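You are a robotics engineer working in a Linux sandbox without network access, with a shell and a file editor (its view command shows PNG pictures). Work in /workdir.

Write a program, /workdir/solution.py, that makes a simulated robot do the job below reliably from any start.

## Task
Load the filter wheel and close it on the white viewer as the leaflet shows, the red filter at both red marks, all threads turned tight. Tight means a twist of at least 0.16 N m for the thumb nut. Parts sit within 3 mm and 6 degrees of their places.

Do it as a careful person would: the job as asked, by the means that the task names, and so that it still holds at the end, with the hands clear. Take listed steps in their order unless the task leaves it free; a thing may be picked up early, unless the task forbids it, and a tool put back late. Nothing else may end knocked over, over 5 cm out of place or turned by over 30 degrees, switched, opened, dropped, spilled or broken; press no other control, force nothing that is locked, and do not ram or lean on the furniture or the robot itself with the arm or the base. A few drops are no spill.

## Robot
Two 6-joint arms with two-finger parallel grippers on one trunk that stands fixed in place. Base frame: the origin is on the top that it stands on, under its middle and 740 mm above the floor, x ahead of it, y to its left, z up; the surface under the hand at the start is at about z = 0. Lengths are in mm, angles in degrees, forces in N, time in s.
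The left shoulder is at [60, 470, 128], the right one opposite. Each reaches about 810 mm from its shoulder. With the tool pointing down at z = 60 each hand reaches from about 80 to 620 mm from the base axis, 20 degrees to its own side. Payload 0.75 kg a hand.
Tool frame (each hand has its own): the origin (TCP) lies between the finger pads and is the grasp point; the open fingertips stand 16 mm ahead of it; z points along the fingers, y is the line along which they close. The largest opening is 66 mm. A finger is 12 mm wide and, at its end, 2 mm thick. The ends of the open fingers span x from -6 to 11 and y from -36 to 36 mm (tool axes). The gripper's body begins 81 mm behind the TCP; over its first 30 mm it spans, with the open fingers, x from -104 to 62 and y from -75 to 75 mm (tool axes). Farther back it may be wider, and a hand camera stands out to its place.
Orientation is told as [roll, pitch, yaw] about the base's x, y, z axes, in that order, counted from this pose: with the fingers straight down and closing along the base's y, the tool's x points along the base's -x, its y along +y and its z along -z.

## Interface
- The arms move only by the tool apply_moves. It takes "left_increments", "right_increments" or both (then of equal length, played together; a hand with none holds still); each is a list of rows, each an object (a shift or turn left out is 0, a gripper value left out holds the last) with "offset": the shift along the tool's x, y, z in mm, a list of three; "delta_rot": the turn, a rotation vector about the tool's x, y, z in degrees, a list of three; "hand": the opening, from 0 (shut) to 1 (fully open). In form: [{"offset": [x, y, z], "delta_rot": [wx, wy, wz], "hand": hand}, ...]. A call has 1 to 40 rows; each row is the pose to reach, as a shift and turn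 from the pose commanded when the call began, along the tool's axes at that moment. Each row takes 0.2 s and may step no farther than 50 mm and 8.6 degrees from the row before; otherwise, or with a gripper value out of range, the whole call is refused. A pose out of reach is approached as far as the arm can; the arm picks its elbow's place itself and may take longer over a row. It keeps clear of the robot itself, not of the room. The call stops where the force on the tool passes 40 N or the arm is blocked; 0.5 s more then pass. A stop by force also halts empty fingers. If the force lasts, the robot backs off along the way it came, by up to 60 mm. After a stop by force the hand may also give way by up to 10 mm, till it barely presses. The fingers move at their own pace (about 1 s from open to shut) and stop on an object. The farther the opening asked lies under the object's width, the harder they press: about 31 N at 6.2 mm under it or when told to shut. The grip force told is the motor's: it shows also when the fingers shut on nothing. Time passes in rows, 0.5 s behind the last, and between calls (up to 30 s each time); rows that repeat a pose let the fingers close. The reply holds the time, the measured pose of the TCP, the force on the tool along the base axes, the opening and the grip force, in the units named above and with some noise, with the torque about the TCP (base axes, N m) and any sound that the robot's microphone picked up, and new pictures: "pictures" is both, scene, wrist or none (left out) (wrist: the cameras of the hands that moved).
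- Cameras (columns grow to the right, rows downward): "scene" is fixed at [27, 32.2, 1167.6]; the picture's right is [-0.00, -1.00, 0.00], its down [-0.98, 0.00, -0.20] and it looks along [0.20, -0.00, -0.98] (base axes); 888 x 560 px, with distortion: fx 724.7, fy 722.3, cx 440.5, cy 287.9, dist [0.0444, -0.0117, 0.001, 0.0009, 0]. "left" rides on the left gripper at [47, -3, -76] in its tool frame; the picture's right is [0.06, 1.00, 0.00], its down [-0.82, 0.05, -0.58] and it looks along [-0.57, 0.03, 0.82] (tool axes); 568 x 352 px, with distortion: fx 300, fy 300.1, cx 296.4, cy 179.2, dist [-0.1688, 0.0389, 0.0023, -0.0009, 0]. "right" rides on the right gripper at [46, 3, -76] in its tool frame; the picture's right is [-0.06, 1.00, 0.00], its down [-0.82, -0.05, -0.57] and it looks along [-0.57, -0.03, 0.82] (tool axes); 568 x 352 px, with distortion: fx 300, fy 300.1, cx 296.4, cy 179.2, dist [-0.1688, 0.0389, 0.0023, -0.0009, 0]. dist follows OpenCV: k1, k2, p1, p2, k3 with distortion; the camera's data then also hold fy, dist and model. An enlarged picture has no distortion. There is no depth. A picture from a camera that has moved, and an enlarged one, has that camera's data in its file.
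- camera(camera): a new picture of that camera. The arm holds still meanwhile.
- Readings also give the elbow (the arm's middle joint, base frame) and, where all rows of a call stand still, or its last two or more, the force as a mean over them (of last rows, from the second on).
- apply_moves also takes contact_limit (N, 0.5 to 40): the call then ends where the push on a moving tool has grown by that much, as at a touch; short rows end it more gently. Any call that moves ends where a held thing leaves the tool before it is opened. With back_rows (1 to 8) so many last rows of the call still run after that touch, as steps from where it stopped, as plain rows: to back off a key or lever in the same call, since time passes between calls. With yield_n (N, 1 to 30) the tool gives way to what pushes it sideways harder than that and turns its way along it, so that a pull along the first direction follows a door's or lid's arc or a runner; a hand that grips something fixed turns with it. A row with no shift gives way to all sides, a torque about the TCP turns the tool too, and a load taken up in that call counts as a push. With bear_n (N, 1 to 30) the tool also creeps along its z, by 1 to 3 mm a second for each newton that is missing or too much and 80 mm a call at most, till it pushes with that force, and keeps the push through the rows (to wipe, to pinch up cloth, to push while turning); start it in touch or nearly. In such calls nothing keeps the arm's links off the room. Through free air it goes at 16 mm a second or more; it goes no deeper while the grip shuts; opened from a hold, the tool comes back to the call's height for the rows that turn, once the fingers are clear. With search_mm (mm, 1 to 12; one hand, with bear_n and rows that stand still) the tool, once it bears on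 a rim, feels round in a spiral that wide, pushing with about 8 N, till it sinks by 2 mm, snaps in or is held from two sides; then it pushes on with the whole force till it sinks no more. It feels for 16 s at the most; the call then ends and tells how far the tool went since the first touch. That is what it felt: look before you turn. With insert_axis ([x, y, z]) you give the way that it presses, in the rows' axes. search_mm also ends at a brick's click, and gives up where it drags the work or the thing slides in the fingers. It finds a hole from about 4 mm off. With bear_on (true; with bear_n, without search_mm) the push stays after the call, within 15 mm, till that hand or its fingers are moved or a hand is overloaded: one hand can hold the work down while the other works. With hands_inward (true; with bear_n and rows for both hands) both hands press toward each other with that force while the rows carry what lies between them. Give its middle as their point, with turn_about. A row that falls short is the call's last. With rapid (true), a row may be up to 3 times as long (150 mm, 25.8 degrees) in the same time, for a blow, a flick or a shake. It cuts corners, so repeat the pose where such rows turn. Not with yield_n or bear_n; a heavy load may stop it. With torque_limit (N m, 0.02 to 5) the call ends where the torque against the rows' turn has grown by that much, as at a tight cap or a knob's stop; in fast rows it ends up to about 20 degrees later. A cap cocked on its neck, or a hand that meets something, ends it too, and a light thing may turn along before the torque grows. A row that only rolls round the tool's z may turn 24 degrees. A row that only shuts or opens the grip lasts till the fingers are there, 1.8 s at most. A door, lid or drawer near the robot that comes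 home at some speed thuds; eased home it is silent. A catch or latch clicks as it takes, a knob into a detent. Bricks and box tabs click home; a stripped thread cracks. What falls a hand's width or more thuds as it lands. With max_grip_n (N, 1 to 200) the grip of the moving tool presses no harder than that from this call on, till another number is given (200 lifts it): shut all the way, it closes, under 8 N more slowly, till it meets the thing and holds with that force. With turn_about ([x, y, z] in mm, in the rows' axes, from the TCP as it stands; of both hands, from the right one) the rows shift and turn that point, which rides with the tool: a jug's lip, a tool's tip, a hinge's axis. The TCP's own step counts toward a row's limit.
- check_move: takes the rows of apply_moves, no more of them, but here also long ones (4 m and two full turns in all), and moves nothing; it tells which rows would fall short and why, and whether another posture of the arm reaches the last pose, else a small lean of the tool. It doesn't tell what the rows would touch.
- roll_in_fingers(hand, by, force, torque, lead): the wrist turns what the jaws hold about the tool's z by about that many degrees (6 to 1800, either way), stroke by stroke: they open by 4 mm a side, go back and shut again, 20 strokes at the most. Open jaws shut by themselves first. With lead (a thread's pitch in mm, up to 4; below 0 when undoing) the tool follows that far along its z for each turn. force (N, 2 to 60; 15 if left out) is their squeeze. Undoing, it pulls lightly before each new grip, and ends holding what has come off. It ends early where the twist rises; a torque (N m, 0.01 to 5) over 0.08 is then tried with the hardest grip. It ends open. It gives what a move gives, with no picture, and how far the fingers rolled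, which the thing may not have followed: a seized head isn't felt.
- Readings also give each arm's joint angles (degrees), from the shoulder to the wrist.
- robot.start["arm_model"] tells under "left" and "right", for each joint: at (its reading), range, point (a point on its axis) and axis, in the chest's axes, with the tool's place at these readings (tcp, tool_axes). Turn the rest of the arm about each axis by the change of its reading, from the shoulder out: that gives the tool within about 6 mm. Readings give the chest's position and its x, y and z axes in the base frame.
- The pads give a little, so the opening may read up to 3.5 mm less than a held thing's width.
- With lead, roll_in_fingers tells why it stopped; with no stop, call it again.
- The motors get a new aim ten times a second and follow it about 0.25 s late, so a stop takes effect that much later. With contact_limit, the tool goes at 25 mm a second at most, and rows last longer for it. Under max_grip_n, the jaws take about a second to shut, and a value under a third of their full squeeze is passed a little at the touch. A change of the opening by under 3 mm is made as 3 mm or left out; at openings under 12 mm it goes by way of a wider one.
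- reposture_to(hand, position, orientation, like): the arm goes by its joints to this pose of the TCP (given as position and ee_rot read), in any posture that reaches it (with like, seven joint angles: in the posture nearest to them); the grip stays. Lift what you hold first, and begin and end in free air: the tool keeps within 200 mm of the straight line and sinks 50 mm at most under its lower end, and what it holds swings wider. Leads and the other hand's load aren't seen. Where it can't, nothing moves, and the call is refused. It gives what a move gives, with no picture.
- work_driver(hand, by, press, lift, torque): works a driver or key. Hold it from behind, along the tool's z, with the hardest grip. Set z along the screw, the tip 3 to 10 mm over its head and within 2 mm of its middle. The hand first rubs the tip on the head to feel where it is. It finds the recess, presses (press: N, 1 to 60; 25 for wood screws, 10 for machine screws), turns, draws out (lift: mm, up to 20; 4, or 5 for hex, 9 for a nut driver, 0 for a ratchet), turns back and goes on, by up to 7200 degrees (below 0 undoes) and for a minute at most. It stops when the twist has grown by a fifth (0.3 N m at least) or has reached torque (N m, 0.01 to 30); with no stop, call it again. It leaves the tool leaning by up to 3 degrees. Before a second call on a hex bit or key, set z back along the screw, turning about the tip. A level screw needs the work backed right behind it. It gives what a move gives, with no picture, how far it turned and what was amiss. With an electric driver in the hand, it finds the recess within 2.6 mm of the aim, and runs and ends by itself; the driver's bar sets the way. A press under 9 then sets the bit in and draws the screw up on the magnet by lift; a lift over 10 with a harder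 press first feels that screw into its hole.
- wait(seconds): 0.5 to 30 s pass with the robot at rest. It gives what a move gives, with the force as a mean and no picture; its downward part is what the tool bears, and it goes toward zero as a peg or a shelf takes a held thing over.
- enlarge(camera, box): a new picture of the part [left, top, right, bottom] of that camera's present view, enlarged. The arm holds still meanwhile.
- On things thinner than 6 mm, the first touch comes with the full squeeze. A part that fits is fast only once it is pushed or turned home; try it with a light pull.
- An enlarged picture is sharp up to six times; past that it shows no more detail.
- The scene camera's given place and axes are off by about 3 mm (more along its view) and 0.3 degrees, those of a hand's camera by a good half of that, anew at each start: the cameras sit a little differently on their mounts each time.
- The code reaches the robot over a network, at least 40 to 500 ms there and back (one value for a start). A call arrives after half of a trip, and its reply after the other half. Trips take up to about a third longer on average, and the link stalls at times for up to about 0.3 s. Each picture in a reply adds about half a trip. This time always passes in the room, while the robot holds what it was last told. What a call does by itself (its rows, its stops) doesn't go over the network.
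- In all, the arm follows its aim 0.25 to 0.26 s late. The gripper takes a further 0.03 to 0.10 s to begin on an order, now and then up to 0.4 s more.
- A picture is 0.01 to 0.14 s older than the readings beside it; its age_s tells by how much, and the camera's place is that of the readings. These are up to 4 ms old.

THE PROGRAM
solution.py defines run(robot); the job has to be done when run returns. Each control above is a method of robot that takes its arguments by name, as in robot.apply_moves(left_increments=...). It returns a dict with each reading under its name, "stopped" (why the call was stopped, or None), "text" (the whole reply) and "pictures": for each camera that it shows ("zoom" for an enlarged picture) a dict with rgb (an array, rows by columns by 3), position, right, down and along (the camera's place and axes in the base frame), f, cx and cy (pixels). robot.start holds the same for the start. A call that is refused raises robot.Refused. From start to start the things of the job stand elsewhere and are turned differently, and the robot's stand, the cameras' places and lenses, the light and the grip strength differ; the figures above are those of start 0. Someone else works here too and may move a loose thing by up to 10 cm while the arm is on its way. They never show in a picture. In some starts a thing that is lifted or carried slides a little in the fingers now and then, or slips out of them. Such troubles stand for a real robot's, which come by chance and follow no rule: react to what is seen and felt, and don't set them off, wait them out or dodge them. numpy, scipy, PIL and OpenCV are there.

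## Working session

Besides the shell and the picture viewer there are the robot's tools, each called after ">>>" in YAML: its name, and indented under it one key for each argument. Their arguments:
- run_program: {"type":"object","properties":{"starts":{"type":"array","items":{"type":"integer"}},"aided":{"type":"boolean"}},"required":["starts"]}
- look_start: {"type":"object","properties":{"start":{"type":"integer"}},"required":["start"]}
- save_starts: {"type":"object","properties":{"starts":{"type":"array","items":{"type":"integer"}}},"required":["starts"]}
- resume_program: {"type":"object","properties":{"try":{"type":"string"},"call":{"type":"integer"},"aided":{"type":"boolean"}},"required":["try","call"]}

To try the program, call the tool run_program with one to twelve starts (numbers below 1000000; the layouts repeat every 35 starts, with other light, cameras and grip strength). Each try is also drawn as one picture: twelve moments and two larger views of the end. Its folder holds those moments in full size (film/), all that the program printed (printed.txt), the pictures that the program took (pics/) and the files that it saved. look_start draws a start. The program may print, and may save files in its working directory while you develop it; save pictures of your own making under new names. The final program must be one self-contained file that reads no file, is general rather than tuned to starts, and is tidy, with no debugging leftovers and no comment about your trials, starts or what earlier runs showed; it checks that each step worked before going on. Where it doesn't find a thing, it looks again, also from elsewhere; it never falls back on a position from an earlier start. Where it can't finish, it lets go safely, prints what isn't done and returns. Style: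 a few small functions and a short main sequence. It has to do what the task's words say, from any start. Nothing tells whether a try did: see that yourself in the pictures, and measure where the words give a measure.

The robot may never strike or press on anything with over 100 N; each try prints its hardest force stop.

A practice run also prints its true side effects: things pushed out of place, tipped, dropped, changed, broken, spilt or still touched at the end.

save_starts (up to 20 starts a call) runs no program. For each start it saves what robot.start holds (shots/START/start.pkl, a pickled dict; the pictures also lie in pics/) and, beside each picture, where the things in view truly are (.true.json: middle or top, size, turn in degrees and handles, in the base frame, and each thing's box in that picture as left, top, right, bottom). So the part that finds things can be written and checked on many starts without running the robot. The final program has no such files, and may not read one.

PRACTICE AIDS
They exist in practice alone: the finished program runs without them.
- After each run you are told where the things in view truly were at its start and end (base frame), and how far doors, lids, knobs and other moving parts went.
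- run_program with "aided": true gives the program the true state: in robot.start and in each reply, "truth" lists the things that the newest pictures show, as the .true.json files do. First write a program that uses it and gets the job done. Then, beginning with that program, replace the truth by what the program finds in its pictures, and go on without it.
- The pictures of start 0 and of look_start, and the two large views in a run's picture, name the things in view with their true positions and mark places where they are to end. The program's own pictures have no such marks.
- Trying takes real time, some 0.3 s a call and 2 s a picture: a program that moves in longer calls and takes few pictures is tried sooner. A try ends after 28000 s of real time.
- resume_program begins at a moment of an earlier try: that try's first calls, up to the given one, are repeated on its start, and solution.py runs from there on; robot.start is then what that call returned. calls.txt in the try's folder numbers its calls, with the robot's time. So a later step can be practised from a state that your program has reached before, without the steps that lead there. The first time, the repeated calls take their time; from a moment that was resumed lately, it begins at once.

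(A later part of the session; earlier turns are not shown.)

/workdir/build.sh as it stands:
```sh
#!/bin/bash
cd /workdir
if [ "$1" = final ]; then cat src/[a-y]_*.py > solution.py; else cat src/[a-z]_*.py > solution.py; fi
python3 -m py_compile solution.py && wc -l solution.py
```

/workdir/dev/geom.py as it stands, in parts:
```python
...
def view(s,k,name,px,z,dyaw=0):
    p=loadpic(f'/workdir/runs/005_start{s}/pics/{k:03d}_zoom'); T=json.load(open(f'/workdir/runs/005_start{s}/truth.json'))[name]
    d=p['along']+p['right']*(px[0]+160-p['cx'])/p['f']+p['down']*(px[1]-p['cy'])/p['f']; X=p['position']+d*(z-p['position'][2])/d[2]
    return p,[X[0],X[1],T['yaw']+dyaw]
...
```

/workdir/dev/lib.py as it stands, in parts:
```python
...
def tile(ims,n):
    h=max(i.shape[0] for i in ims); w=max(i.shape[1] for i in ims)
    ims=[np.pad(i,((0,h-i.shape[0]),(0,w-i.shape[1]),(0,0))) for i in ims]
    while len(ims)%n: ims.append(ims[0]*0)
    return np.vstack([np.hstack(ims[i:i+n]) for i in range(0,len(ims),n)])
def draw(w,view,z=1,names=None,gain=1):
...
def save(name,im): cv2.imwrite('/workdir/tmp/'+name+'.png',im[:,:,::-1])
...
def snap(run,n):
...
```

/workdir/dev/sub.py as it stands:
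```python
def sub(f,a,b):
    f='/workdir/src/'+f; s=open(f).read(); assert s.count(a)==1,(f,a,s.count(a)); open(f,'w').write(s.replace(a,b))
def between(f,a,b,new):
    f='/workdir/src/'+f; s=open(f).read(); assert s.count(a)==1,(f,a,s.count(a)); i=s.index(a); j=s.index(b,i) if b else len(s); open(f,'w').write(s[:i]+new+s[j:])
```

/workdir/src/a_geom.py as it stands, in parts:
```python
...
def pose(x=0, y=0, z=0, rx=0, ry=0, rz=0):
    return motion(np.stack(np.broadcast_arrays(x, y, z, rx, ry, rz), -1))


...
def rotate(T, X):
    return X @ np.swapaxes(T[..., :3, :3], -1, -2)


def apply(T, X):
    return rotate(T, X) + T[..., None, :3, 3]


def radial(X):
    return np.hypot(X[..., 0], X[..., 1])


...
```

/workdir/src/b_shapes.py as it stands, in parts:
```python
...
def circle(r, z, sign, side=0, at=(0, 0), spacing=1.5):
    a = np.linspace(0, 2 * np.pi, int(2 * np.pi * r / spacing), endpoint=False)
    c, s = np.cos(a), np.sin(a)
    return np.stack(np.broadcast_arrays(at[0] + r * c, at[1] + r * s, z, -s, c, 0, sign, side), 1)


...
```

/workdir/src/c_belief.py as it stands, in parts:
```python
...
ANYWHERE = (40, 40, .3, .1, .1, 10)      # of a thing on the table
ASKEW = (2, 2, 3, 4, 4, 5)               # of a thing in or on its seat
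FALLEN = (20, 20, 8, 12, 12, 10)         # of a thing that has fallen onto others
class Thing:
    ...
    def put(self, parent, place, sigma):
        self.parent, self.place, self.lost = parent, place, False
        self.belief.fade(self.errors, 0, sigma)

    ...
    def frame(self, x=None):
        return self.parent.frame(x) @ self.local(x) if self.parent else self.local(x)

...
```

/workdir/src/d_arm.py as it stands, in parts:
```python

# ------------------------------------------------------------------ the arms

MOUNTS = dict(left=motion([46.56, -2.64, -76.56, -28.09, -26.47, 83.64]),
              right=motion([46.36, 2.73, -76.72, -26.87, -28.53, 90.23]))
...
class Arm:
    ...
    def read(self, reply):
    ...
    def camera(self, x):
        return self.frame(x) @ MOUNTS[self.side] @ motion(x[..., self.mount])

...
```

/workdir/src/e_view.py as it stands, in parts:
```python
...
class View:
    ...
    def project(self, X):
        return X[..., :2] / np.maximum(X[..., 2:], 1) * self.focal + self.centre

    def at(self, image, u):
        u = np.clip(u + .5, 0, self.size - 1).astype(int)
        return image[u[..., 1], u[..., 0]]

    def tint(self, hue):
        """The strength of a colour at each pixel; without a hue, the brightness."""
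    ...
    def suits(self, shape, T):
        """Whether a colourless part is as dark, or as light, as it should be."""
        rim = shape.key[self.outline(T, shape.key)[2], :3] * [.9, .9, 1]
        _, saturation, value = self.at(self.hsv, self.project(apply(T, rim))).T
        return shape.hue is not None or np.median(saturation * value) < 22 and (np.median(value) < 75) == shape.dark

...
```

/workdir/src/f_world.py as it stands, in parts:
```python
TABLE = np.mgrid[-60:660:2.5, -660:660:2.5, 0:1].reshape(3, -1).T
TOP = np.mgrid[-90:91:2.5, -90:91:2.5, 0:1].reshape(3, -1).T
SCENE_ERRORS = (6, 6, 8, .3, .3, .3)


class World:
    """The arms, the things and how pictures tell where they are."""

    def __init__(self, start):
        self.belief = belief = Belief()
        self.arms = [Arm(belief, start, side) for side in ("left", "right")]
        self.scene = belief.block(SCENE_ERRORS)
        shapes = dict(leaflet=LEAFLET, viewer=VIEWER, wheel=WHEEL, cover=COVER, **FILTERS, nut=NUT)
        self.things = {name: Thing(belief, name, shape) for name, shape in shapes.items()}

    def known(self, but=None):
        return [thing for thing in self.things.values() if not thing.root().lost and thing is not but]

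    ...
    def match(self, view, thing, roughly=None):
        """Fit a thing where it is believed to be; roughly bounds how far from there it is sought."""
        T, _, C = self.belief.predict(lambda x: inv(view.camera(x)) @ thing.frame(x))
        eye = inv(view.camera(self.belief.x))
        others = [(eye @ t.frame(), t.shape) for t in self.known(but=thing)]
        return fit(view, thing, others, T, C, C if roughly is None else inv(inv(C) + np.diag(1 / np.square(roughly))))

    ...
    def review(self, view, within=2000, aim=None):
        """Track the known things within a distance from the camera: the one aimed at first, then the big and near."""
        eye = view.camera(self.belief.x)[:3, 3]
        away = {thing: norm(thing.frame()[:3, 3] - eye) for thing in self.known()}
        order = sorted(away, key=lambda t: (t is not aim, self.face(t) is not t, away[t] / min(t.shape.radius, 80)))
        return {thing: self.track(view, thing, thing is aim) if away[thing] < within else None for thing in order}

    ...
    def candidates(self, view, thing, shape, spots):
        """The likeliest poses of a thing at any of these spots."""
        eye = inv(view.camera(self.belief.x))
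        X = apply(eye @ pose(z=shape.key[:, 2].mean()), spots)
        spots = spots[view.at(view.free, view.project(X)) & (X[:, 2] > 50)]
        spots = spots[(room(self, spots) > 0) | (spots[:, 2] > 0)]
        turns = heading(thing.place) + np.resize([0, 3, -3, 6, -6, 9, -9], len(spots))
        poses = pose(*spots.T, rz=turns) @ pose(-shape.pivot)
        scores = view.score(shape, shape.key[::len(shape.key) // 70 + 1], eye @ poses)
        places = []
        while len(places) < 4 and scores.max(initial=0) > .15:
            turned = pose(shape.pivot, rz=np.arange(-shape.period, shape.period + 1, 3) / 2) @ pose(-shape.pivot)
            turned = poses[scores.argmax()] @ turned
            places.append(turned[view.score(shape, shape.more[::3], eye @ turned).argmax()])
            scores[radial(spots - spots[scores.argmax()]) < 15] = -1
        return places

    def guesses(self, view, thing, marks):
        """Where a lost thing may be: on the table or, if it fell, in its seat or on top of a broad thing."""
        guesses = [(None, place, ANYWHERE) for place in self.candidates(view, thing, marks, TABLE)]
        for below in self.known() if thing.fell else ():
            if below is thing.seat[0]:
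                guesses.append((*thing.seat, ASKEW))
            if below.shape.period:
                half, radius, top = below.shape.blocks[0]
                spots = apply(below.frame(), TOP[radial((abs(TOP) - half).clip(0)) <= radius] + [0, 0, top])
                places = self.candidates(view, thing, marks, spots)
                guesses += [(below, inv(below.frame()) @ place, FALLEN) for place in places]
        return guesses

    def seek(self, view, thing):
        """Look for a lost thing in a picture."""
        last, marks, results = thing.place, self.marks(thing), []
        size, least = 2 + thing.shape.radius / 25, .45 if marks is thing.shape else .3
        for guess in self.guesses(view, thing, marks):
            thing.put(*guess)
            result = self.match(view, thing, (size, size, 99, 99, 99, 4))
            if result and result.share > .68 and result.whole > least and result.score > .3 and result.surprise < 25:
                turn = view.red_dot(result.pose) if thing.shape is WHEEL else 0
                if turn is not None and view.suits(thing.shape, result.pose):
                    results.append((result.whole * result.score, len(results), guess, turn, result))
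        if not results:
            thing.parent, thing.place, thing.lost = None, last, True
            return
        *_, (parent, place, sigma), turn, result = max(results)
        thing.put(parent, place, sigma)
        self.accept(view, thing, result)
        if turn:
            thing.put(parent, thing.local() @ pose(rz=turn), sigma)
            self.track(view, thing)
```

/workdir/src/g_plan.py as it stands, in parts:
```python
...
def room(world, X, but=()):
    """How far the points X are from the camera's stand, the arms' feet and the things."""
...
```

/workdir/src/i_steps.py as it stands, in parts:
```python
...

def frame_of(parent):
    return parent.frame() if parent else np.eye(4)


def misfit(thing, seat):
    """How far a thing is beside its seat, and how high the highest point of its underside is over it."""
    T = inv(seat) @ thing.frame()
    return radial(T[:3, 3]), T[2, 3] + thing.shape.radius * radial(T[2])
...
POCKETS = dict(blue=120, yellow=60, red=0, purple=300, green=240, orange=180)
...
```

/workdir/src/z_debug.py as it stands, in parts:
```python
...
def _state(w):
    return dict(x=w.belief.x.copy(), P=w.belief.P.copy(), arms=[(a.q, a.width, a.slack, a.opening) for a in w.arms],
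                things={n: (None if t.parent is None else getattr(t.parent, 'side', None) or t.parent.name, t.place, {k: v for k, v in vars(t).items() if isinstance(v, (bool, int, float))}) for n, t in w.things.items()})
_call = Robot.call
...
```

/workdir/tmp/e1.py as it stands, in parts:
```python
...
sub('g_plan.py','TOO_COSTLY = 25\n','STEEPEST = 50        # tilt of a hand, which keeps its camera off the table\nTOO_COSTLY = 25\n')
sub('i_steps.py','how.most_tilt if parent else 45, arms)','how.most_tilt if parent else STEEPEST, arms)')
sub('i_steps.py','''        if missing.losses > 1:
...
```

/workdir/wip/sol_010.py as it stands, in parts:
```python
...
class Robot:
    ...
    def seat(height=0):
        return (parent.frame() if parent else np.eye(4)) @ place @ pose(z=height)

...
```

View /workdir/tmp/a.png

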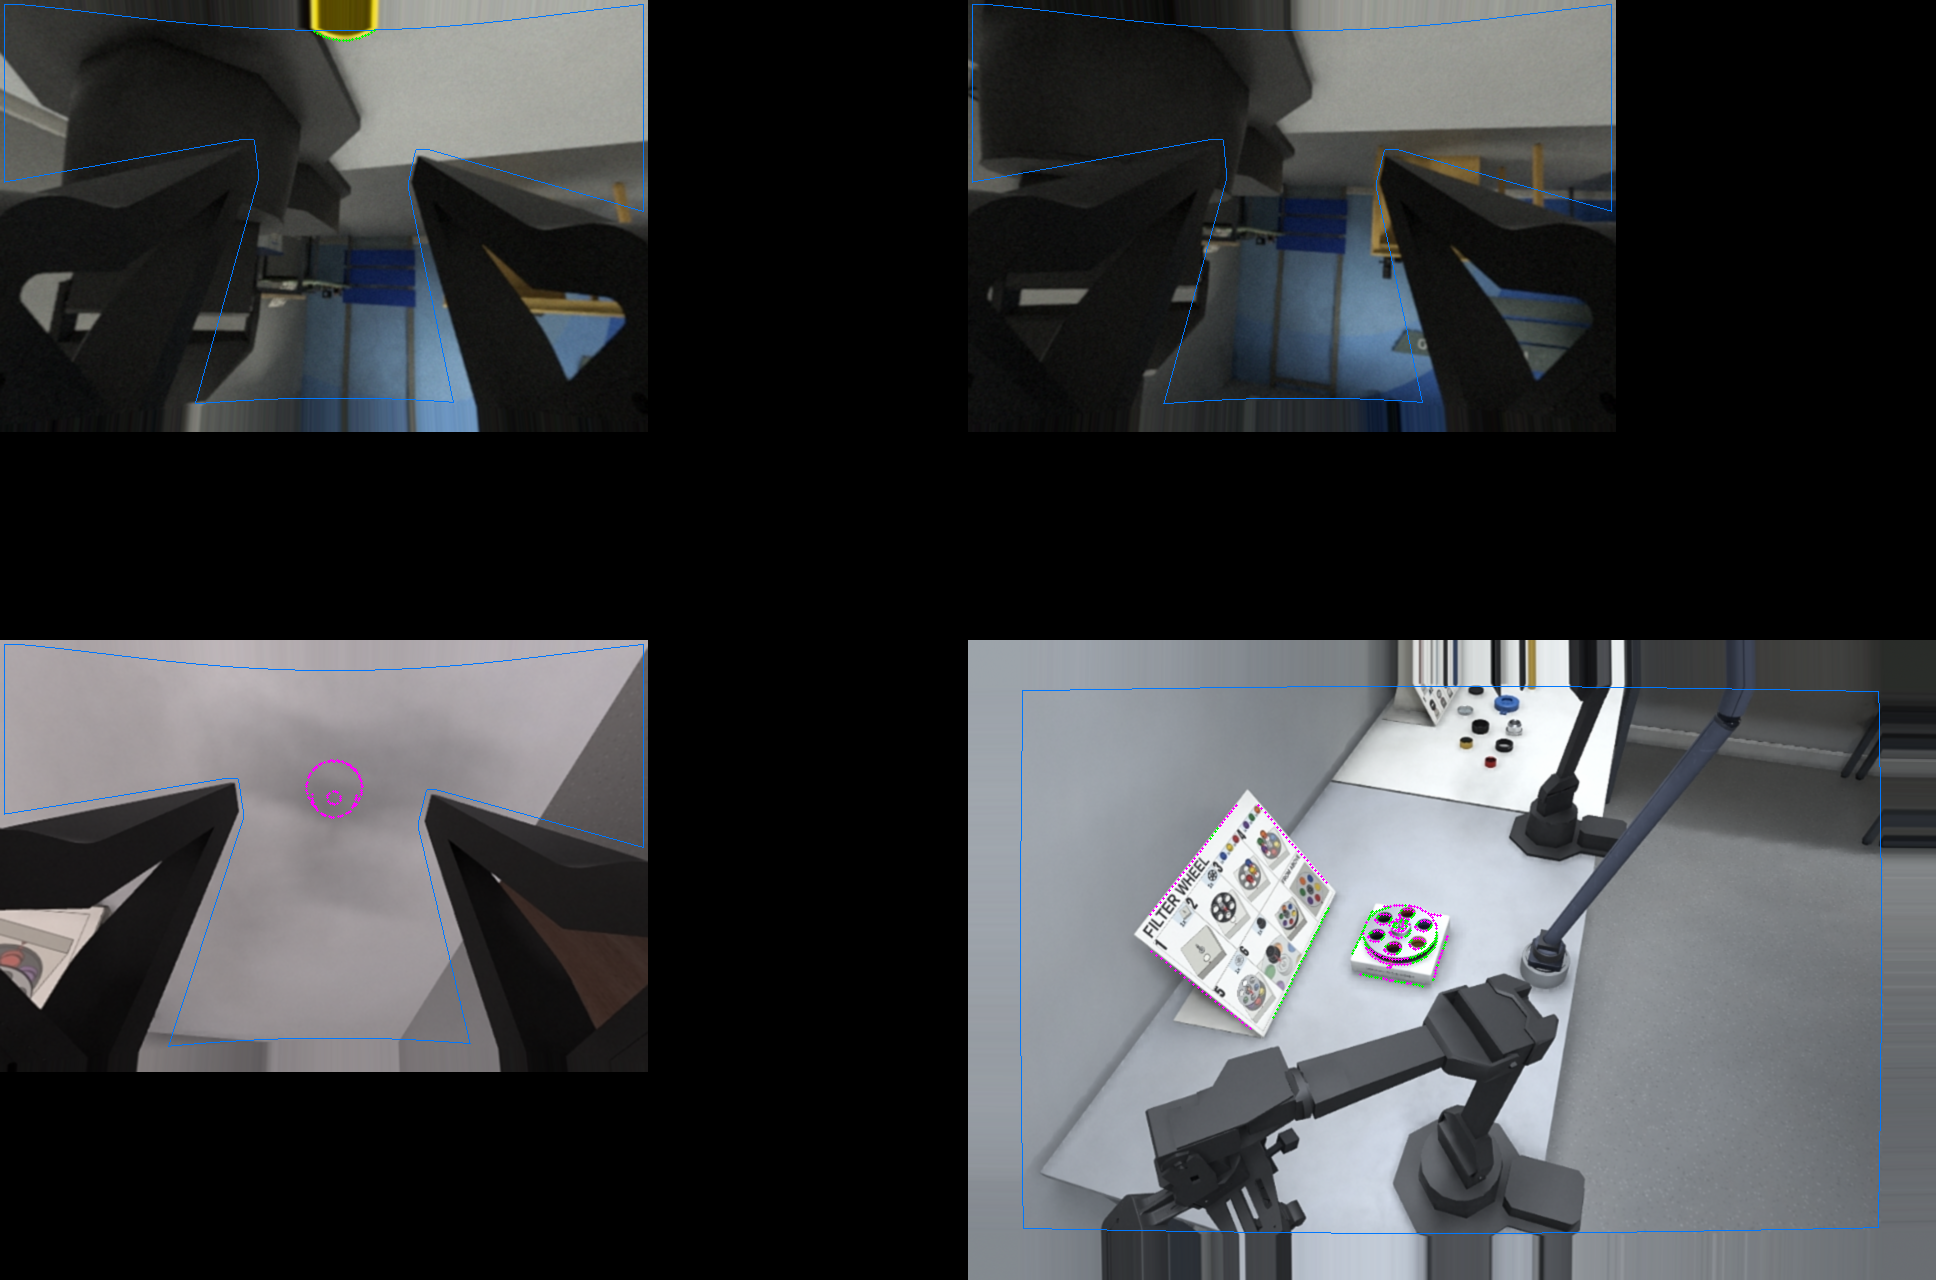

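```bash
cd /workdir && cat dev/mkres.py; cat dev/mkdrop.sh; cat dev/tail_drop.py; cat dev/t9.py | head -30; grep -E "STOPPED|recover" runs/034_start116/log.txt | cut -c1-120; ls runs/034_start116 | grep -c "^v"; grep -E "^[0-9]+ c[0-9]+ +v[0-9]+" runs/034_start116/log.txt | awk '$1>236{print $1,$2,$3}' | paste -sd'|'
```

```text
# usage: mkres.py run viewno tailfile  -> solution.py that resumes with the belief saved at that view
import sys,pickle,base64,glob,zlib
run,n,tail=sys.argv[1:4]
st=pickle.load(open(f'/workdir/runs/{run}/v{int(n):03d}.pkl','rb'))[2]; start=pickle.load(open(f'/workdir/runs/{run}/end.pkl','rb'))[1]
start={k:v for k,v in start.items() if k!='text'}
blob=base64.b64encode(zlib.compress(pickle.dumps((start,st)))).decode()
src=''.join(open(f).read() for f in sorted(glob.glob('/workdir/src/[a-z]_*.py')))
src+=f'''
import base64,zlib
def resumed(raw):
    start,st=pickle.loads(zlib.decompress(base64.b64decode("{blob}")))
    R=Robot.__new__(Robot); R.robot=raw; R.world=w=World(start); _S['w']=w
    w.belief.x,w.belief.P=st['x'],st['P']; A={{a.side:a for a in w.arms}}
    for a,(q,wd,sl,op) in zip(w.arms,st['arms']): a.q,a.width,a.slack,a.opening=q,wd,sl,op
    for k,(par,pl,attrs) in st['things'].items(): t=w.things[k]; t.parent=None if par is None else A.get(par) or w.things[par]; t.place=pl; vars(t).update(attrs)
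    R.call('wait',seconds=.5)
    return R
'''+open(tail).read()+'''
def _run(raw): probe(resumed(raw))
'''
open('/workdir/solution.py','w').write(src)
mkdrop () 
{ 
    ./build.sh > /dev/null;
    python3 - "$1" "$2" <<'EOF'
import sys
open('/workdir/solution.py','a').write(open('/workdir/dev/tail_drop.py').read().replace('= %s','= '+sys.argv[1]).replace('[:%d]','[:'+sys.argv[2]+']'))
EOF

    python3 -m py_compile solution.py
}

# ---- drop test
_rng = np.random.default_rng(int(time.time() * 1000) % 100000); _dropped = set(); WHICH = %s
_set_in = set_in
def set_in(robot, thing, parent, place):
    if thing.name not in _dropped and thing.name in WHICH:
        _dropped.add(thing.name); arm = thing.parent
        turn = best_turn(robot.world, thing, parent.frame() @ place)[1]
        tool = parent.frame() @ place @ turn @ inv(thing.local())
        goal = pose(*_rng.uniform(-20, 20, 2)) @ overlook(tool)
        robot.travel(arm, goal); L('DROPPING', thing.name, (inv(parent.frame()) @ thing.frame())[:3, 3])
        robot.grip(arm, HANDLING[thing.name].width + 6); robot.grip(arm, 0)
        r = robot.robot.camera(camera='scene'); v = robot.world.things['viewer'].frame()
        for t in r.get('truth', []):
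            if thing.name in t['name'].split() and (thing.name != 'wheel' or 'cover' not in t['name']): L('LANDED', thing.name, apply(inv(v), np.array([t['centre']], float))[0], 'tilt', t.get('tilt'))
        raise Trouble('test drop')
    return _set_in(robot, thing, parent, place)
_install = install
def install(robot, thing, parent, place):
    try: _install(robot, thing, parent, place); L('RESULT ok', thing.name)
    except Trouble as e:
        L('RESULT FAILED', thing.name, e)
        if thing.shape.hue is None: raise
        thing.put(None, pose(900), ANYWHERE)
_steps = steps
def steps(robot): return list(_steps(robot))[:%d]
exec(open('/workdir/dev/lib.py').read())
sys.path.insert(0,'dev'); import common
tl=lambda w: f"{w.arm.side[0]}{np.degrees(np.arccos(np.clip(-w.grip[2,2],-1,1))):.0f}:{w.cost:.0f}"
hs=[float(a) for a in sys.argv[1:]]; C={h:[] for h in hs}
for s in range(35):
    d,t=common.load(s); w=World(d); T=w.things
    for h in hs:
        for c in HUES: HANDLING[c].height=h
        for n,th in T.items():
            if NAMES[n] in t: th.put(None,truepose(n,t),ANYWHERE)
        for n in 'wheel blue yellow red purple green orange'.split():
            th=T[n]; seat=pose(z=42) if n=='wheel' else pose(z=45,rz=POCKETS[n])@pose(52); S=T['viewer'].frame()@seat
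            if not th.lost and n!='wheel':
                way=plan(w,th,th.frame(),S,30); C[h].append((way.cost,np.degrees(np.arccos(np.clip(-way.grip[2,2],-1,1)))))
            th.put(T['viewer'],seat,ANYWHERE)
for h in hs:
    a=np.array(C[h]); print(h,len(a),'cost pct',np.percentile(a[:,0].clip(0,999),[25,50,75,90,97]),'>25:',(a[:,0]>25).sum(),'tilt mean',a[:,1].mean())
201 c113   > recover red
238 c132     STOPPED stopped in row 6 (right hand): the held thing left the tool; the commanded pose is now the measured
238 c132   > recover red
103
246 c135 v60|246 c136 v61|246 c137 v62|246 c138 v63|246 c139 v64|246 c140 v65|246 c141 v66|246 c142 v67|246 c143 v68|263 c145 v69|263 c146 v70|268 c148 v71|268 c149 v72|268 c150 v73|268 c151 v74|268 c152 v75|268 c153 v76|268 c154 v77|268 c155 v78|268 c156 v79|287 c158 v80|287 c159 v81|293 c161 v82|293 c162 v83|293 c163 v84|293 c164 v85|293 c165 v86|293 c166 v87|293 c167 v88|293 c168 v89|293 c169 v90|313 c171 v91|313 c172 v92|320 c174 v93|320 c175 v94|320 c176 v95|320 c177 v96|320 c178 v97|320 c179 v98|320 c180 v99|320 c181 v100|320 c182 v101|338 c184 v102|338 c185 v103
```

```bash
cd /workdir && cat > /tmp/e2.py <<'EOF'
exec(open('/workdir/dev/sub.py').read())
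# fallen parts
sub('f_world.py', '''TOP = np.mgrid[-90:91:2.5, -90:91:2.5, 0:1].reshape(3, -1).T
''', '''NEARBY = np.mgrid[-170:171:2.5, -170:171:2.5, 0:1].reshape(3, -1).T
''')
sub('f_world.py', '''

class World:''', '''

def perches(shape, below):
    """Spots on top of a broad thing, and spots with their tilts where a part of this shape leans on its edge."""
    half, radius, top = below.shape.blocks[0]
    spots = apply(below.frame(), NEARBY + [0, 0, top])
    outward = rotate(below.frame(), NEARBY - NEARBY.clip(-half, half))
    gap = radial(outward) - radius
    tilt = np.arctan2(spots[:, 2], gap + shape.radius)
    axis = np.cross([0, 0, 1], outward) * (np.degrees(tilt) / (radial(outward) + 1e-9))[:, None]
    return spots[gap <= 0], np.c_[spots[:, :2], shape.radius * np.sin(tilt), axis[:, :2]][(gap > 0) & (gap < shape.radius)]


class World:''')
sub('f_world.py', '''        X = apply(eye @ pose(z=shape.key[:, 2].mean()), spots)
''', '''        X = apply(eye @ pose(z=shape.key[:, 2].mean()), spots[:, :3])
''')
sub('f_world.py', '''        spots = spots[(room(self, spots) > 0) | (spots[:, 2] > 0)]
''', '''        spots = spots[(room(self, spots[:, :3]) > 0) | (spots[:, 2] > 0)]
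''')
sub('f_world.py', '''pose(*spots.T, rz=turns) @ pose(-shape.pivot)''', '''pose(*spots.T) @ pose(rz=turns) @ pose(-shape.pivot)''')
between('f_world.py', '''    def guesses(self, view, thing, marks):''', '''    def seek(self''', '''    def upended(self, view, shape):
        """Spots with their tilts where a filter may stand on its rim, as its colour shows there."""
        spots = TABLE[room(self, TABLE) > 0] + [0, 0, shape.radius]
        u = view.project(apply(inv(view.camera(self.belief.x)), spots))
        spots = spots[np.argsort(-view.at(cv2.blur(view.tint(shape.hue) * view.free, (9, 9)), u))[:2000]]
        return np.array([[*spot, *axis] for spot in spots for axis in circle(90, 0, 0, spacing=23)[:, :2]])

    def guesses(self, view, thing, marks):
        """Where a lost thing may be: flat on the table or, if it fell, in its seat, on or against others, or upended."""
        def among(spots, sigma, below=None):
            return [(below, inv(frame_of(below)) @ T, sigma) for T in self.candidates(view, thing, marks, spots)]

        guesses = among(TABLE, ANYWHERE)
        for below in self.known() if thing.fell else ():
            if below is thing.seat[0]:
                guesses.append((*thing.seat, ASKEW))
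            if below.shape.period:
                on_top, leaning = perches(thing.shape, below)
                guesses += among(on_top, FALLEN, below) + among(leaning, FALLEN)
        if thing.fell and thing.shape.hue is not None:
            guesses += among(self.upended(view, thing.shape), FALLEN)
        return guesses

''')
sub('i_steps.py', '''def frame_of(parent):
    return parent.frame() if parent else np.eye(4)


''', '')
sub('c_belief.py', '''

# ------------------------------------------------------------------ the arms''', '''

def frame_of(parent):
    return parent.frame() if parent else np.eye(4)


# ------------------------------------------------------------------ the arms''')
EOF
python3 /tmp/e2.py; cat > dev/t13.py <<'EOF'
exec(open('/workdir/dev/lib.py').read())
run,name,a,b=sys.argv[1],sys.argv[2],int(sys.argv[3]),int(sys.argv[4]); ims=[]
for n in range(a,b+1):
    w,v=snap(run,n); t=w.things[name]; t.seat=(w.things['wheel'],pose(z=18) if name=='cover' else pose(z=3,rz=POCKETS.get(name,0))@pose(52))
    if not t.lost: continue
    t0=time.time(); w.review(v); w.seek(v,t)
    if t.lost: print(n,'-',round(time.time()-t0),end=' | '); continue
    T=t.frame(); m=w.match(v,t); print(n,t.parent and t.parent.name,apply(T,np.array([[0,0,t.shape.top/2]]))[0].round(),T[:3,2],f'{m.share:.2f}/{m.whole:.2f}/{m.score:.2f}',round(time.time()-t0),flush=True)
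EOF
(timeout 280 python3 dev/t13.py 035_start123 cover 147 168 > /tmp/o1 2>&1 &) ; timeout 280 python3 dev/t13.py 034_start116 red 60 81; echo; sleep 20; cat /tmp/o1
```

```text
Traceback (most recent call last):
  File "/workdir/dev/t13.py", line 6, in <module>
    t0=time.time(); w.review(v); w.seek(v,t)
                                 ~~~~~~^^^^^
  File "<string>", line 717, in seek
  File "<string>", line 702, in guesses
  File "<string>", line 700, in among
NameError: name 'frame_of' is not definedTraceback (most recent call last):
  File "/tmp/e2.py", line 58, in <module>
    sub('c_belief.py', '''
    ~~~^^^^^^^^^^^^^^^^^^^
    
    
    ...<5 lines>...
    
    
    # ------------------------------------------------------------------ the arms''')
    ^^^^^^^^^^^^^^^^^^^^^^^^^^^^^^^^^^^^^^^^^^^^^^^^^^^^^^^^^^^^^^^^^^^^^^^^^^^^^^^^^
  File "<string>", line 2, in sub
AssertionError: ('/workdir/src/c_belief.py', '\n\n# ------------------------------------------------------------------ the arms', 0)
Traceback (most recent call last):
  File "/workdir/dev/t13.py", line 6, in <module>
    t0=time.time(); w.review(v); w.seek(v,t)
                                 ~~~~~~^^^^^
  File "<string>", line 717, in seek
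  File "<string>", line 702, in guesses
  File "<string>", line 700, in among
NameError: name 'frame_of' is not defined
```

```bash
cd /workdir && cat >> src/c_belief.py <<'EOF'


def frame_of(parent):
    return parent.frame() if parent else np.eye(4)
EOF
(timeout 280 python3 dev/t13.py 035_start123 cover 147 168 > /tmp/o1 2>&1 &) ; timeout 280 python3 dev/t13.py 034_start116 red 60 81; echo; sleep 20; cat /tmp/o1
```

```text
60 - 2 | 61 - 2 | 62 - 2 | 63 - 2 | 64 - 2 | 65 - 2 | 66 - 1 | 67 - 0 | 68 - 0 | 69 - 0 | 70 - 0 | 71 - 3 | 72 - 2 | 73 - 2 | 74 - 2 | 75 - 2 | 76 - 2 | 77 - 1 | 78 - 1 | 79 - 1 | 80 - 0 | 81 - 1 | 
147 - 3 | 148 - 3 | 149 - 3 | 150 - 2 | 151 - 2 | 152 - 3 | 153 - 3 | 154 - 0 | 155 - 0 | 156 - 0 | 157 - 1 | 158 - 3 | 159 - 3 | 160 - 3 | 161 - 2 | 162 - 2 | 163 - 2 | 164 - 2 | 165 - 1 | 166 - 1 | 167 - 0 | 168 - 1 | 
```

```bash
cd /workdir && cat > dev/t14.py <<'EOF'
exec(open('/workdir/dev/lib.py').read())
run,name=sys.argv[1],sys.argv[2]; ims=[]; at=np.array(eval(sys.argv[3]),float)
for n in map(int,sys.argv[4:]):
    w,v=snap(run,n); t=w.things[name]; t.seat=(w.things['wheel'],pose(z=18) if name=='cover' else pose(z=3,rz=POCKETS.get(name,0))@pose(52))
    w.review(v); best=None; eye=inv(v.camera(w.belief.x)); X=apply(eye,at[None])[0]; u=v.project(X)
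    if X[2]<50 or not v.at(v.free,u): continue
    size=2+t.shape.radius/25
    for g in w.guesses(v,t,t.shape):
        t.put(*g); T=t.frame()
        if norm(T[:3,3]-at)>40: continue
        m=w.match(v,t,(size,size,99,99,99,4))
        if not m: continue
        F=inv(eye)@m.pose; print(n,T[:3,3].round(),T[:3,2],'->',F[:3,3].round(),F[:3,2],f'{m.share:.2f}/{m.whole:.2f}/{m.score:.2f}/{m.surprise:.0f}',v.suits(t.shape,m.pose))
        if best is None or m.whole*m.score>best[0]: best=m.whole*m.score,F
    t.lost=True
    if best: t.put(None,best[1],ANYWHERE)
    r=int(v.focal[0]*t.shape.radius*1.5/X[2]); z=150/r; im=np.pad(draw(w,v,z,[name],1.3),((150,150),(150,150),(0,0))); c=(u*z).astype(int); ims.append(im[c[1]:c[1]+300,c[0]:c[0]+300])
save('a',tile(ims[:8],4))
EOF
python3 dev/t14.py 035_start123 cover "[349,-132,22]" 147 148 149 151 152 153 157 165 166; grep -o "red filter[^;]*" runs/034_start116/*.txt | tail -3
```

```text
147 [ 370. -135.    0.] [0. 0. 1.] -> [ 373. -127.   -0.] [ 0. -0.  1.] 0.44/0.40/0.39/0 True
147 [ 355. -138.    0.] [0. 0. 1.] -> [ 353. -136.   -0.] [0. 0. 1.] 0.48/0.44/0.34/0 True
148 [ 352. -138.    0.] [0. 0. 1.] -> [ 353. -137.   -0.] [0. 0. 1.] 0.53/0.48/0.34/0 True
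148 [ 370. -138.    0.] [0. 0. 1.] -> [ 373. -129.    0.] [-0.  0.  1.] 0.49/0.44/0.35/0 True
149 [ 355. -135.    0.] [0. 0. 1.] -> [ 354. -132.    0.] [0. 0. 1.] 0.45/0.40/0.31/0 True
149 [ 370. -138.    0.] [0. 0. 1.] -> [ 373. -129.   -0.] [-0. -0.  1.] 0.49/0.44/0.34/0 True
151 [ 370. -138.    0.] [0. 0. 1.] -> [ 373. -128.   -0.] [-0. -0.  1.] 0.49/0.43/0.33/0 True
151 [ 350. -135.    0.] [0. 0. 1.] -> [ 350. -136.   -0.] [0. 0. 1.] 0.44/0.40/0.32/1 True
152 [ 352. -132.    0.] [0. 0. 1.] -> [ 351. -135.   -0.] [-0.  0.  1.] 0.52/0.47/0.31/0 True
166 [ 358. -135.    0.] [0. 0. 1.] -> [ 357. -132.    0.] [-0. -0.  1.] 0.42/0.39/0.41/0 True
166 [ 368. -108.    0.] [0. 0. 1.] -> [ 360. -116.   -0.] [0. 0. 1.] 0.32/0.27/0.29/0 True
runs/034_start116/printed.txt:red filter in its pocket, the purple filter in its pocket, the green filter in its pocket, the orange filter in its pocket, the red filter at the viewer's red mark, the cover on the wheel, the covered wheel at the red mark, the thumb nut tight
```

View /workdir/tmp/a.png

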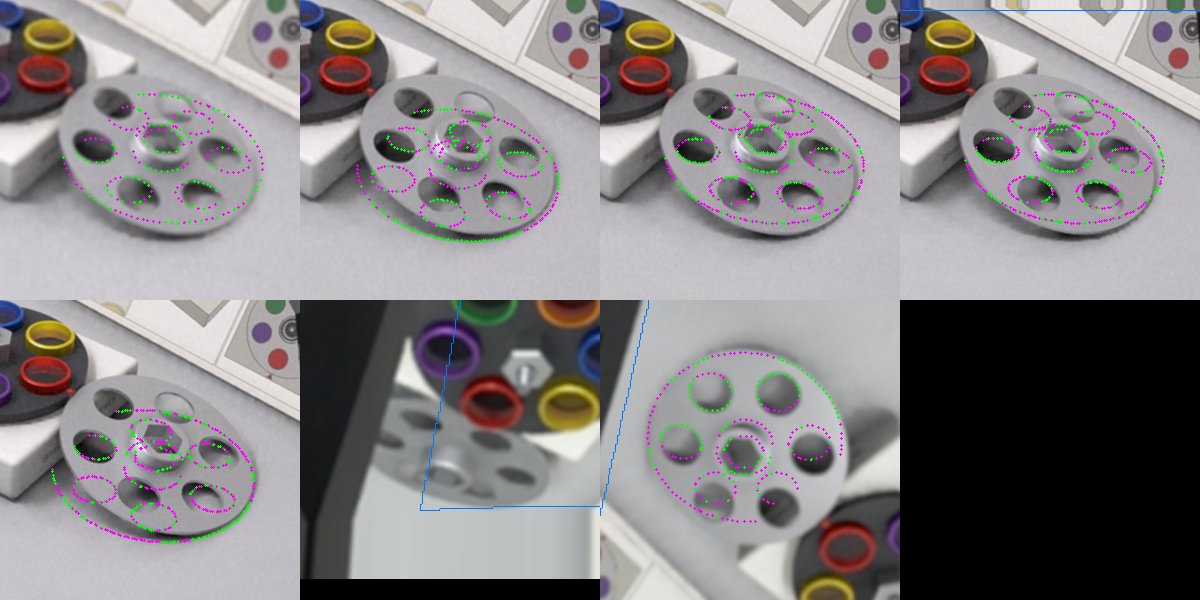

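```bash
cd /workdir && sed -i 's/; t.seat=(/; t.fell=True; t.seat=(/' dev/t13.py dev/t14.py && sed -i 's/isinstance(v, (bool, int, float))/isinstance(v, (bool, int, float, np.bool_))/' src/z_debug.py
(timeout 400 python3 dev/t13.py 035_start123 cover 147 168 > /tmp/o1 2>&1 &) ; timeout 400 python3 dev/t13.py 034_start116 red 60 81; echo; sleep 30; cat /tmp/o1
```

```text
60 - 4 | 61 - 4 | 62 - 4 | 63 - 3 | 64 - 3 | 65 - 3 | 66 - 2 | 67 - 1 | 68 - 1 | 69 - 1 | 70 - 2 | 71 - 4 | 72 - 3 | 73 - 3 | 74 - 3 | 75 - 4 | 76 - 3 | 77 - 2 | 78 - 2 | 79 None [ 236. -112.   20.] [-0.24 -0.97  0.03] 0.83/0.83/0.46 3
80 - 1 | 81 - 2 | 
147 None [ 354. -136.   27.] [ 0.03 -0.29  0.96] 0.95/0.94/0.64 5
148 None [ 351. -138.   30.] [ 0.03 -0.28  0.96] 0.88/0.88/0.70 4
149 None [ 350. -138.   30.] [ 0.03 -0.28  0.96] 0.87/0.86/0.70 4
150 - 2 | 151 None [ 351. -138.   30.] [ 0.03 -0.28  0.96] 0.89/0.88/0.71 4
152 None [ 350. -138.   30.] [ 0.03 -0.28  0.96] 0.89/0.89/0.70 4
153 None [448.  65.  52.] [ 0.65 -0.02  0.76] 0.84/0.81/0.67 4
154 - 0 | 155 - 0 | 156 - 0 | 157 - 0 | 158 None [ 354. -136.   28.] [ 0.03 -0.29  0.96] 0.93/0.91/0.63 4
159 None [ 351. -138.   30.] [ 0.03 -0.28  0.96] 0.89/0.88/0.69 5
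160 None [ 350. -139.   31.] [ 0.03 -0.28  0.96] 0.87/0.87/0.70 4
161 - 2 | 162 None [ 350. -138.   31.] [ 0.03 -0.28  0.96] 0.89/0.88/0.71 4
163 None [443. -40.  52.] [ 0.65 -0.02  0.76] 0.88/0.83/0.70 5
164 None [441.  67.  58.] [ 0.65 -0.02  0.76] 0.79/0.77/0.71 4
165 - 3 | 166 None [ 351. -138.   30.] [ 0.03 -0.29  0.96] 0.93/0.93/0.63 3
167 - 0 | 168 - 1 | 
```

```bash
cd /workdir && python3 dev/t14.py 034_start116 red "[236,-112,20]" 60 61 62 63 64 65 66 67 68 69 70 77 78 79 80 81 | cut -c1-130 | head -40
```

```text
60 [226. -88.  40.] [-0.  0.  1.] -> [222. -93.  41.] [ 0.09 -0.13  0.99] 0.17/0.16/0.26/1 True
61 [ 245. -125.    0.] [0. 0. 1.] -> [ 247. -124.   -0.] [-0.  0.  1.] 0.62/0.20/0.43/0 True
61 [227. -83.  40.] [-0.  0.  1.] -> [225. -87.  42.] [-0.26 -0.45  0.86] 0.32/0.31/0.31/7 True
61 [ 238. -124.   14.] [-0.16 -0.69  0.7 ] -> [ 237. -124.   12.] [-0.11 -0.73  0.68] 0.44/0.36/0.42/0 True
61 [ 255. -126.   15.] [-0.17 -0.72  0.68] -> [ 243. -113.   17.] [-0.37 -0.46  0.81] 0.57/0.38/0.50/4 True
61 [ 220. -120.   14.] [-0.16 -0.69  0.7 ] -> [ 222. -120.   12.] [-0.23 -0.79  0.57] 0.20/0.16/0.21/1 True
61 [ 232. -120.   20.] [0.26 0.97 0.  ] -> [ 234. -120.   19.] [0.24 0.97 0.01] 0.96/0.39/0.71/0 True
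61 [ 248. -118.   20.] [-0.5   0.87  0.  ] -> [ 245. -119.   22.] [-0.29  0.95 -0.13] 0.61/0.26/0.53/2 True
62 [227. -83.  40.] [0. 0. 1.] -> [222. -88.  41.] [-0.19 -0.4   0.9 ] 0.39/0.36/0.32/5 True
62 [ 238. -122.   15.] [-0.17 -0.72  0.68] -> [ 239. -109.   22.] [-0.23 -0.53  0.82] 0.45/0.24/0.40/2 True
62 [ 255. -126.   15.] [-0.17 -0.72  0.68] -> [ 242. -111.   18.] [-0.32 -0.47  0.83] 0.65/0.41/0.55/4 True
62 [ 223. -121.   14.] [-0.16 -0.69  0.7 ] -> [ 230. -120.   15.] [-0.19 -0.77  0.61] 0.23/0.19/0.38/0 True
62 [ 209. -115.   15.] [-0.17 -0.72  0.68] -> [ 212. -113.   15.] [-0.15 -0.72  0.68] 0.07/0.05/0.09/0 True
62 [ 238. -148.   20.] [0.26 0.97 0.  ] -> [ 240. -140.   20.] [ 0.19  0.75 -0.63] 0.47/0.40/0.56/12 True
63 [229. -84.  40.] [-0. -0.  1.] -> [229. -83.  40.] [-0.08  0.01  1.  ] 0.28/0.22/0.27/0 True
63 [ 238. -122.   15.] [-0.17 -0.72  0.68] -> [ 236. -107.   21.] [-0.3  -0.47  0.83] 0.58/0.34/0.56/4 True
63 [ 255. -126.   15.] [-0.17 -0.72  0.68] -> [ 242. -111.   18.] [-0.3  -0.47  0.83] 0.63/0.41/0.52/4 True
63 [ 223. -121.   14.] [-0.16 -0.69  0.7 ] -> [ 222. -119.   13.] [-0.19 -0.72  0.67] 0.28/0.19/0.28/0 True
63 [ 238. -120.   20.] [0. 1. 0.] -> [ 236. -120.   17.] [0.19 0.98 0.05] 0.95/0.42/0.70/1 True
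63 [ 252. -148.   20.] [-0.97  0.26  0.  ] -> [ 258. -140.   26.] [-0.96  0.28  0.01] 0.07/0.05/0.04/0 True
63 [ 232. -145.   20.] [0.26 0.97 0.  ] -> [ 229. -139.   16.] [ 0.24  0.73 -0.65] 0.65/0.42/0.57/12 True
64 [ 242. -122.    0.] [0. 0. 1.] -> [ 246. -123.    0.] [-0.  0.  1.] 0.63/0.20/0.45/0 True
64 [227. -83.  40.] [0. 0. 1.] -> [226. -87.  42.] [-0.31 -0.46  0.83] 0.35/0.32/0.33/8 True
64 [ 237. -124.   14.] [-0.16 -0.69  0.7 ] -> [ 238. -123.   13.] [-0.19 -0.73  0.66] 0.36/0.23/0.39/0 True
64 [ 253. -125.   15.] [-0.17 -0.72  0.68] -> [ 243. -111.   19.] [-0.29 -0.45  0.85] 0.51/0.32/0.48/4 True
64 [ 220. -120.   14.] [-0.16 -0.69  0.7 ] -> [ 223. -118.   13.] [-0.26 -0.72  0.64] 0.20/0.14/0.23/0 True
64 [ 235. -120.   20.] [0.26 0.97 0.  ] -> [ 234. -119.   19.] [0.24 0.97 0.  ] 0.97/0.38/0.73/0 True
64 [ 220. -112.   20.] [0.71 0.71 0.  ] -> [ 224. -115.   22.] [ 0.53  0.84 -0.06] 0.81/0.31/0.67/1 True
65 [226. -83.  40.] [0. 0. 1.] -> [226. -87.  41.] [-0.23 -0.45  0.87] 0.36/0.34/0.34/6 True
65 [ 238. -122.   15.] [-0.17 -0.72  0.68] -> [ 236. -107.   21.] [-0.37 -0.47  0.8 ] 0.58/0.32/0.56/4 True
65 [ 255. -126.   15.] [-0.17 -0.72  0.68] -> [ 242. -113.   17.] [-0.38 -0.46  0.8 ] 0.67/0.42/0.56/4 True
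65 [ 223. -121.   14.] [-0.16 -0.69  0.7 ] -> [ 224. -119.   13.] [-0.23 -0.72  0.66] 0.28/0.19/0.26/0 True
65 [ 238. -120.   20.] [0. 1. 0.] -> [ 235. -120.   18.] [0.2  0.98 0.04] 1.00/0.43/0.72/1 True
79 [ 238. -108.    0.] [0. 0. 1.] -> [ 235. -100.   -0.] [-0. -0.  1.] 0.36/0.23/0.22/0 True
79 [ 236. -108.   17.] [-0.2  -0.83  0.52] -> [ 237. -103.   23.] [-0.16 -0.85  0.49] 0.30/0.30/0.28/0 True
79 [ 243. -101.   16.] [-0.55 -0.58  0.6 ] -> [ 242. -101.   15.] [-0.44 -0.73  0.52] 0.45/0.30/0.38/1 True
79 [ 238. -105.   20.] [-0.26 -0.97  0.  ] -> [ 238. -105.   20.] [-0.24 -0.97  0.03] 0.83/0.83/0.44/0 True
79 [ 222. -105.   20.] [ 0.5  -0.87  0.  ] -> [ 213. -108.   22.] [ 0.4  -0.92  0.02] 0.27/0.18/0.12/1 True
79 [ 250. -115.   20.] [-0.97 -0.26  0.  ] -> [ 258. -125.   27.] [-0.94 -0.33  0.08] 0.12/0.11/0.03/1 True
```

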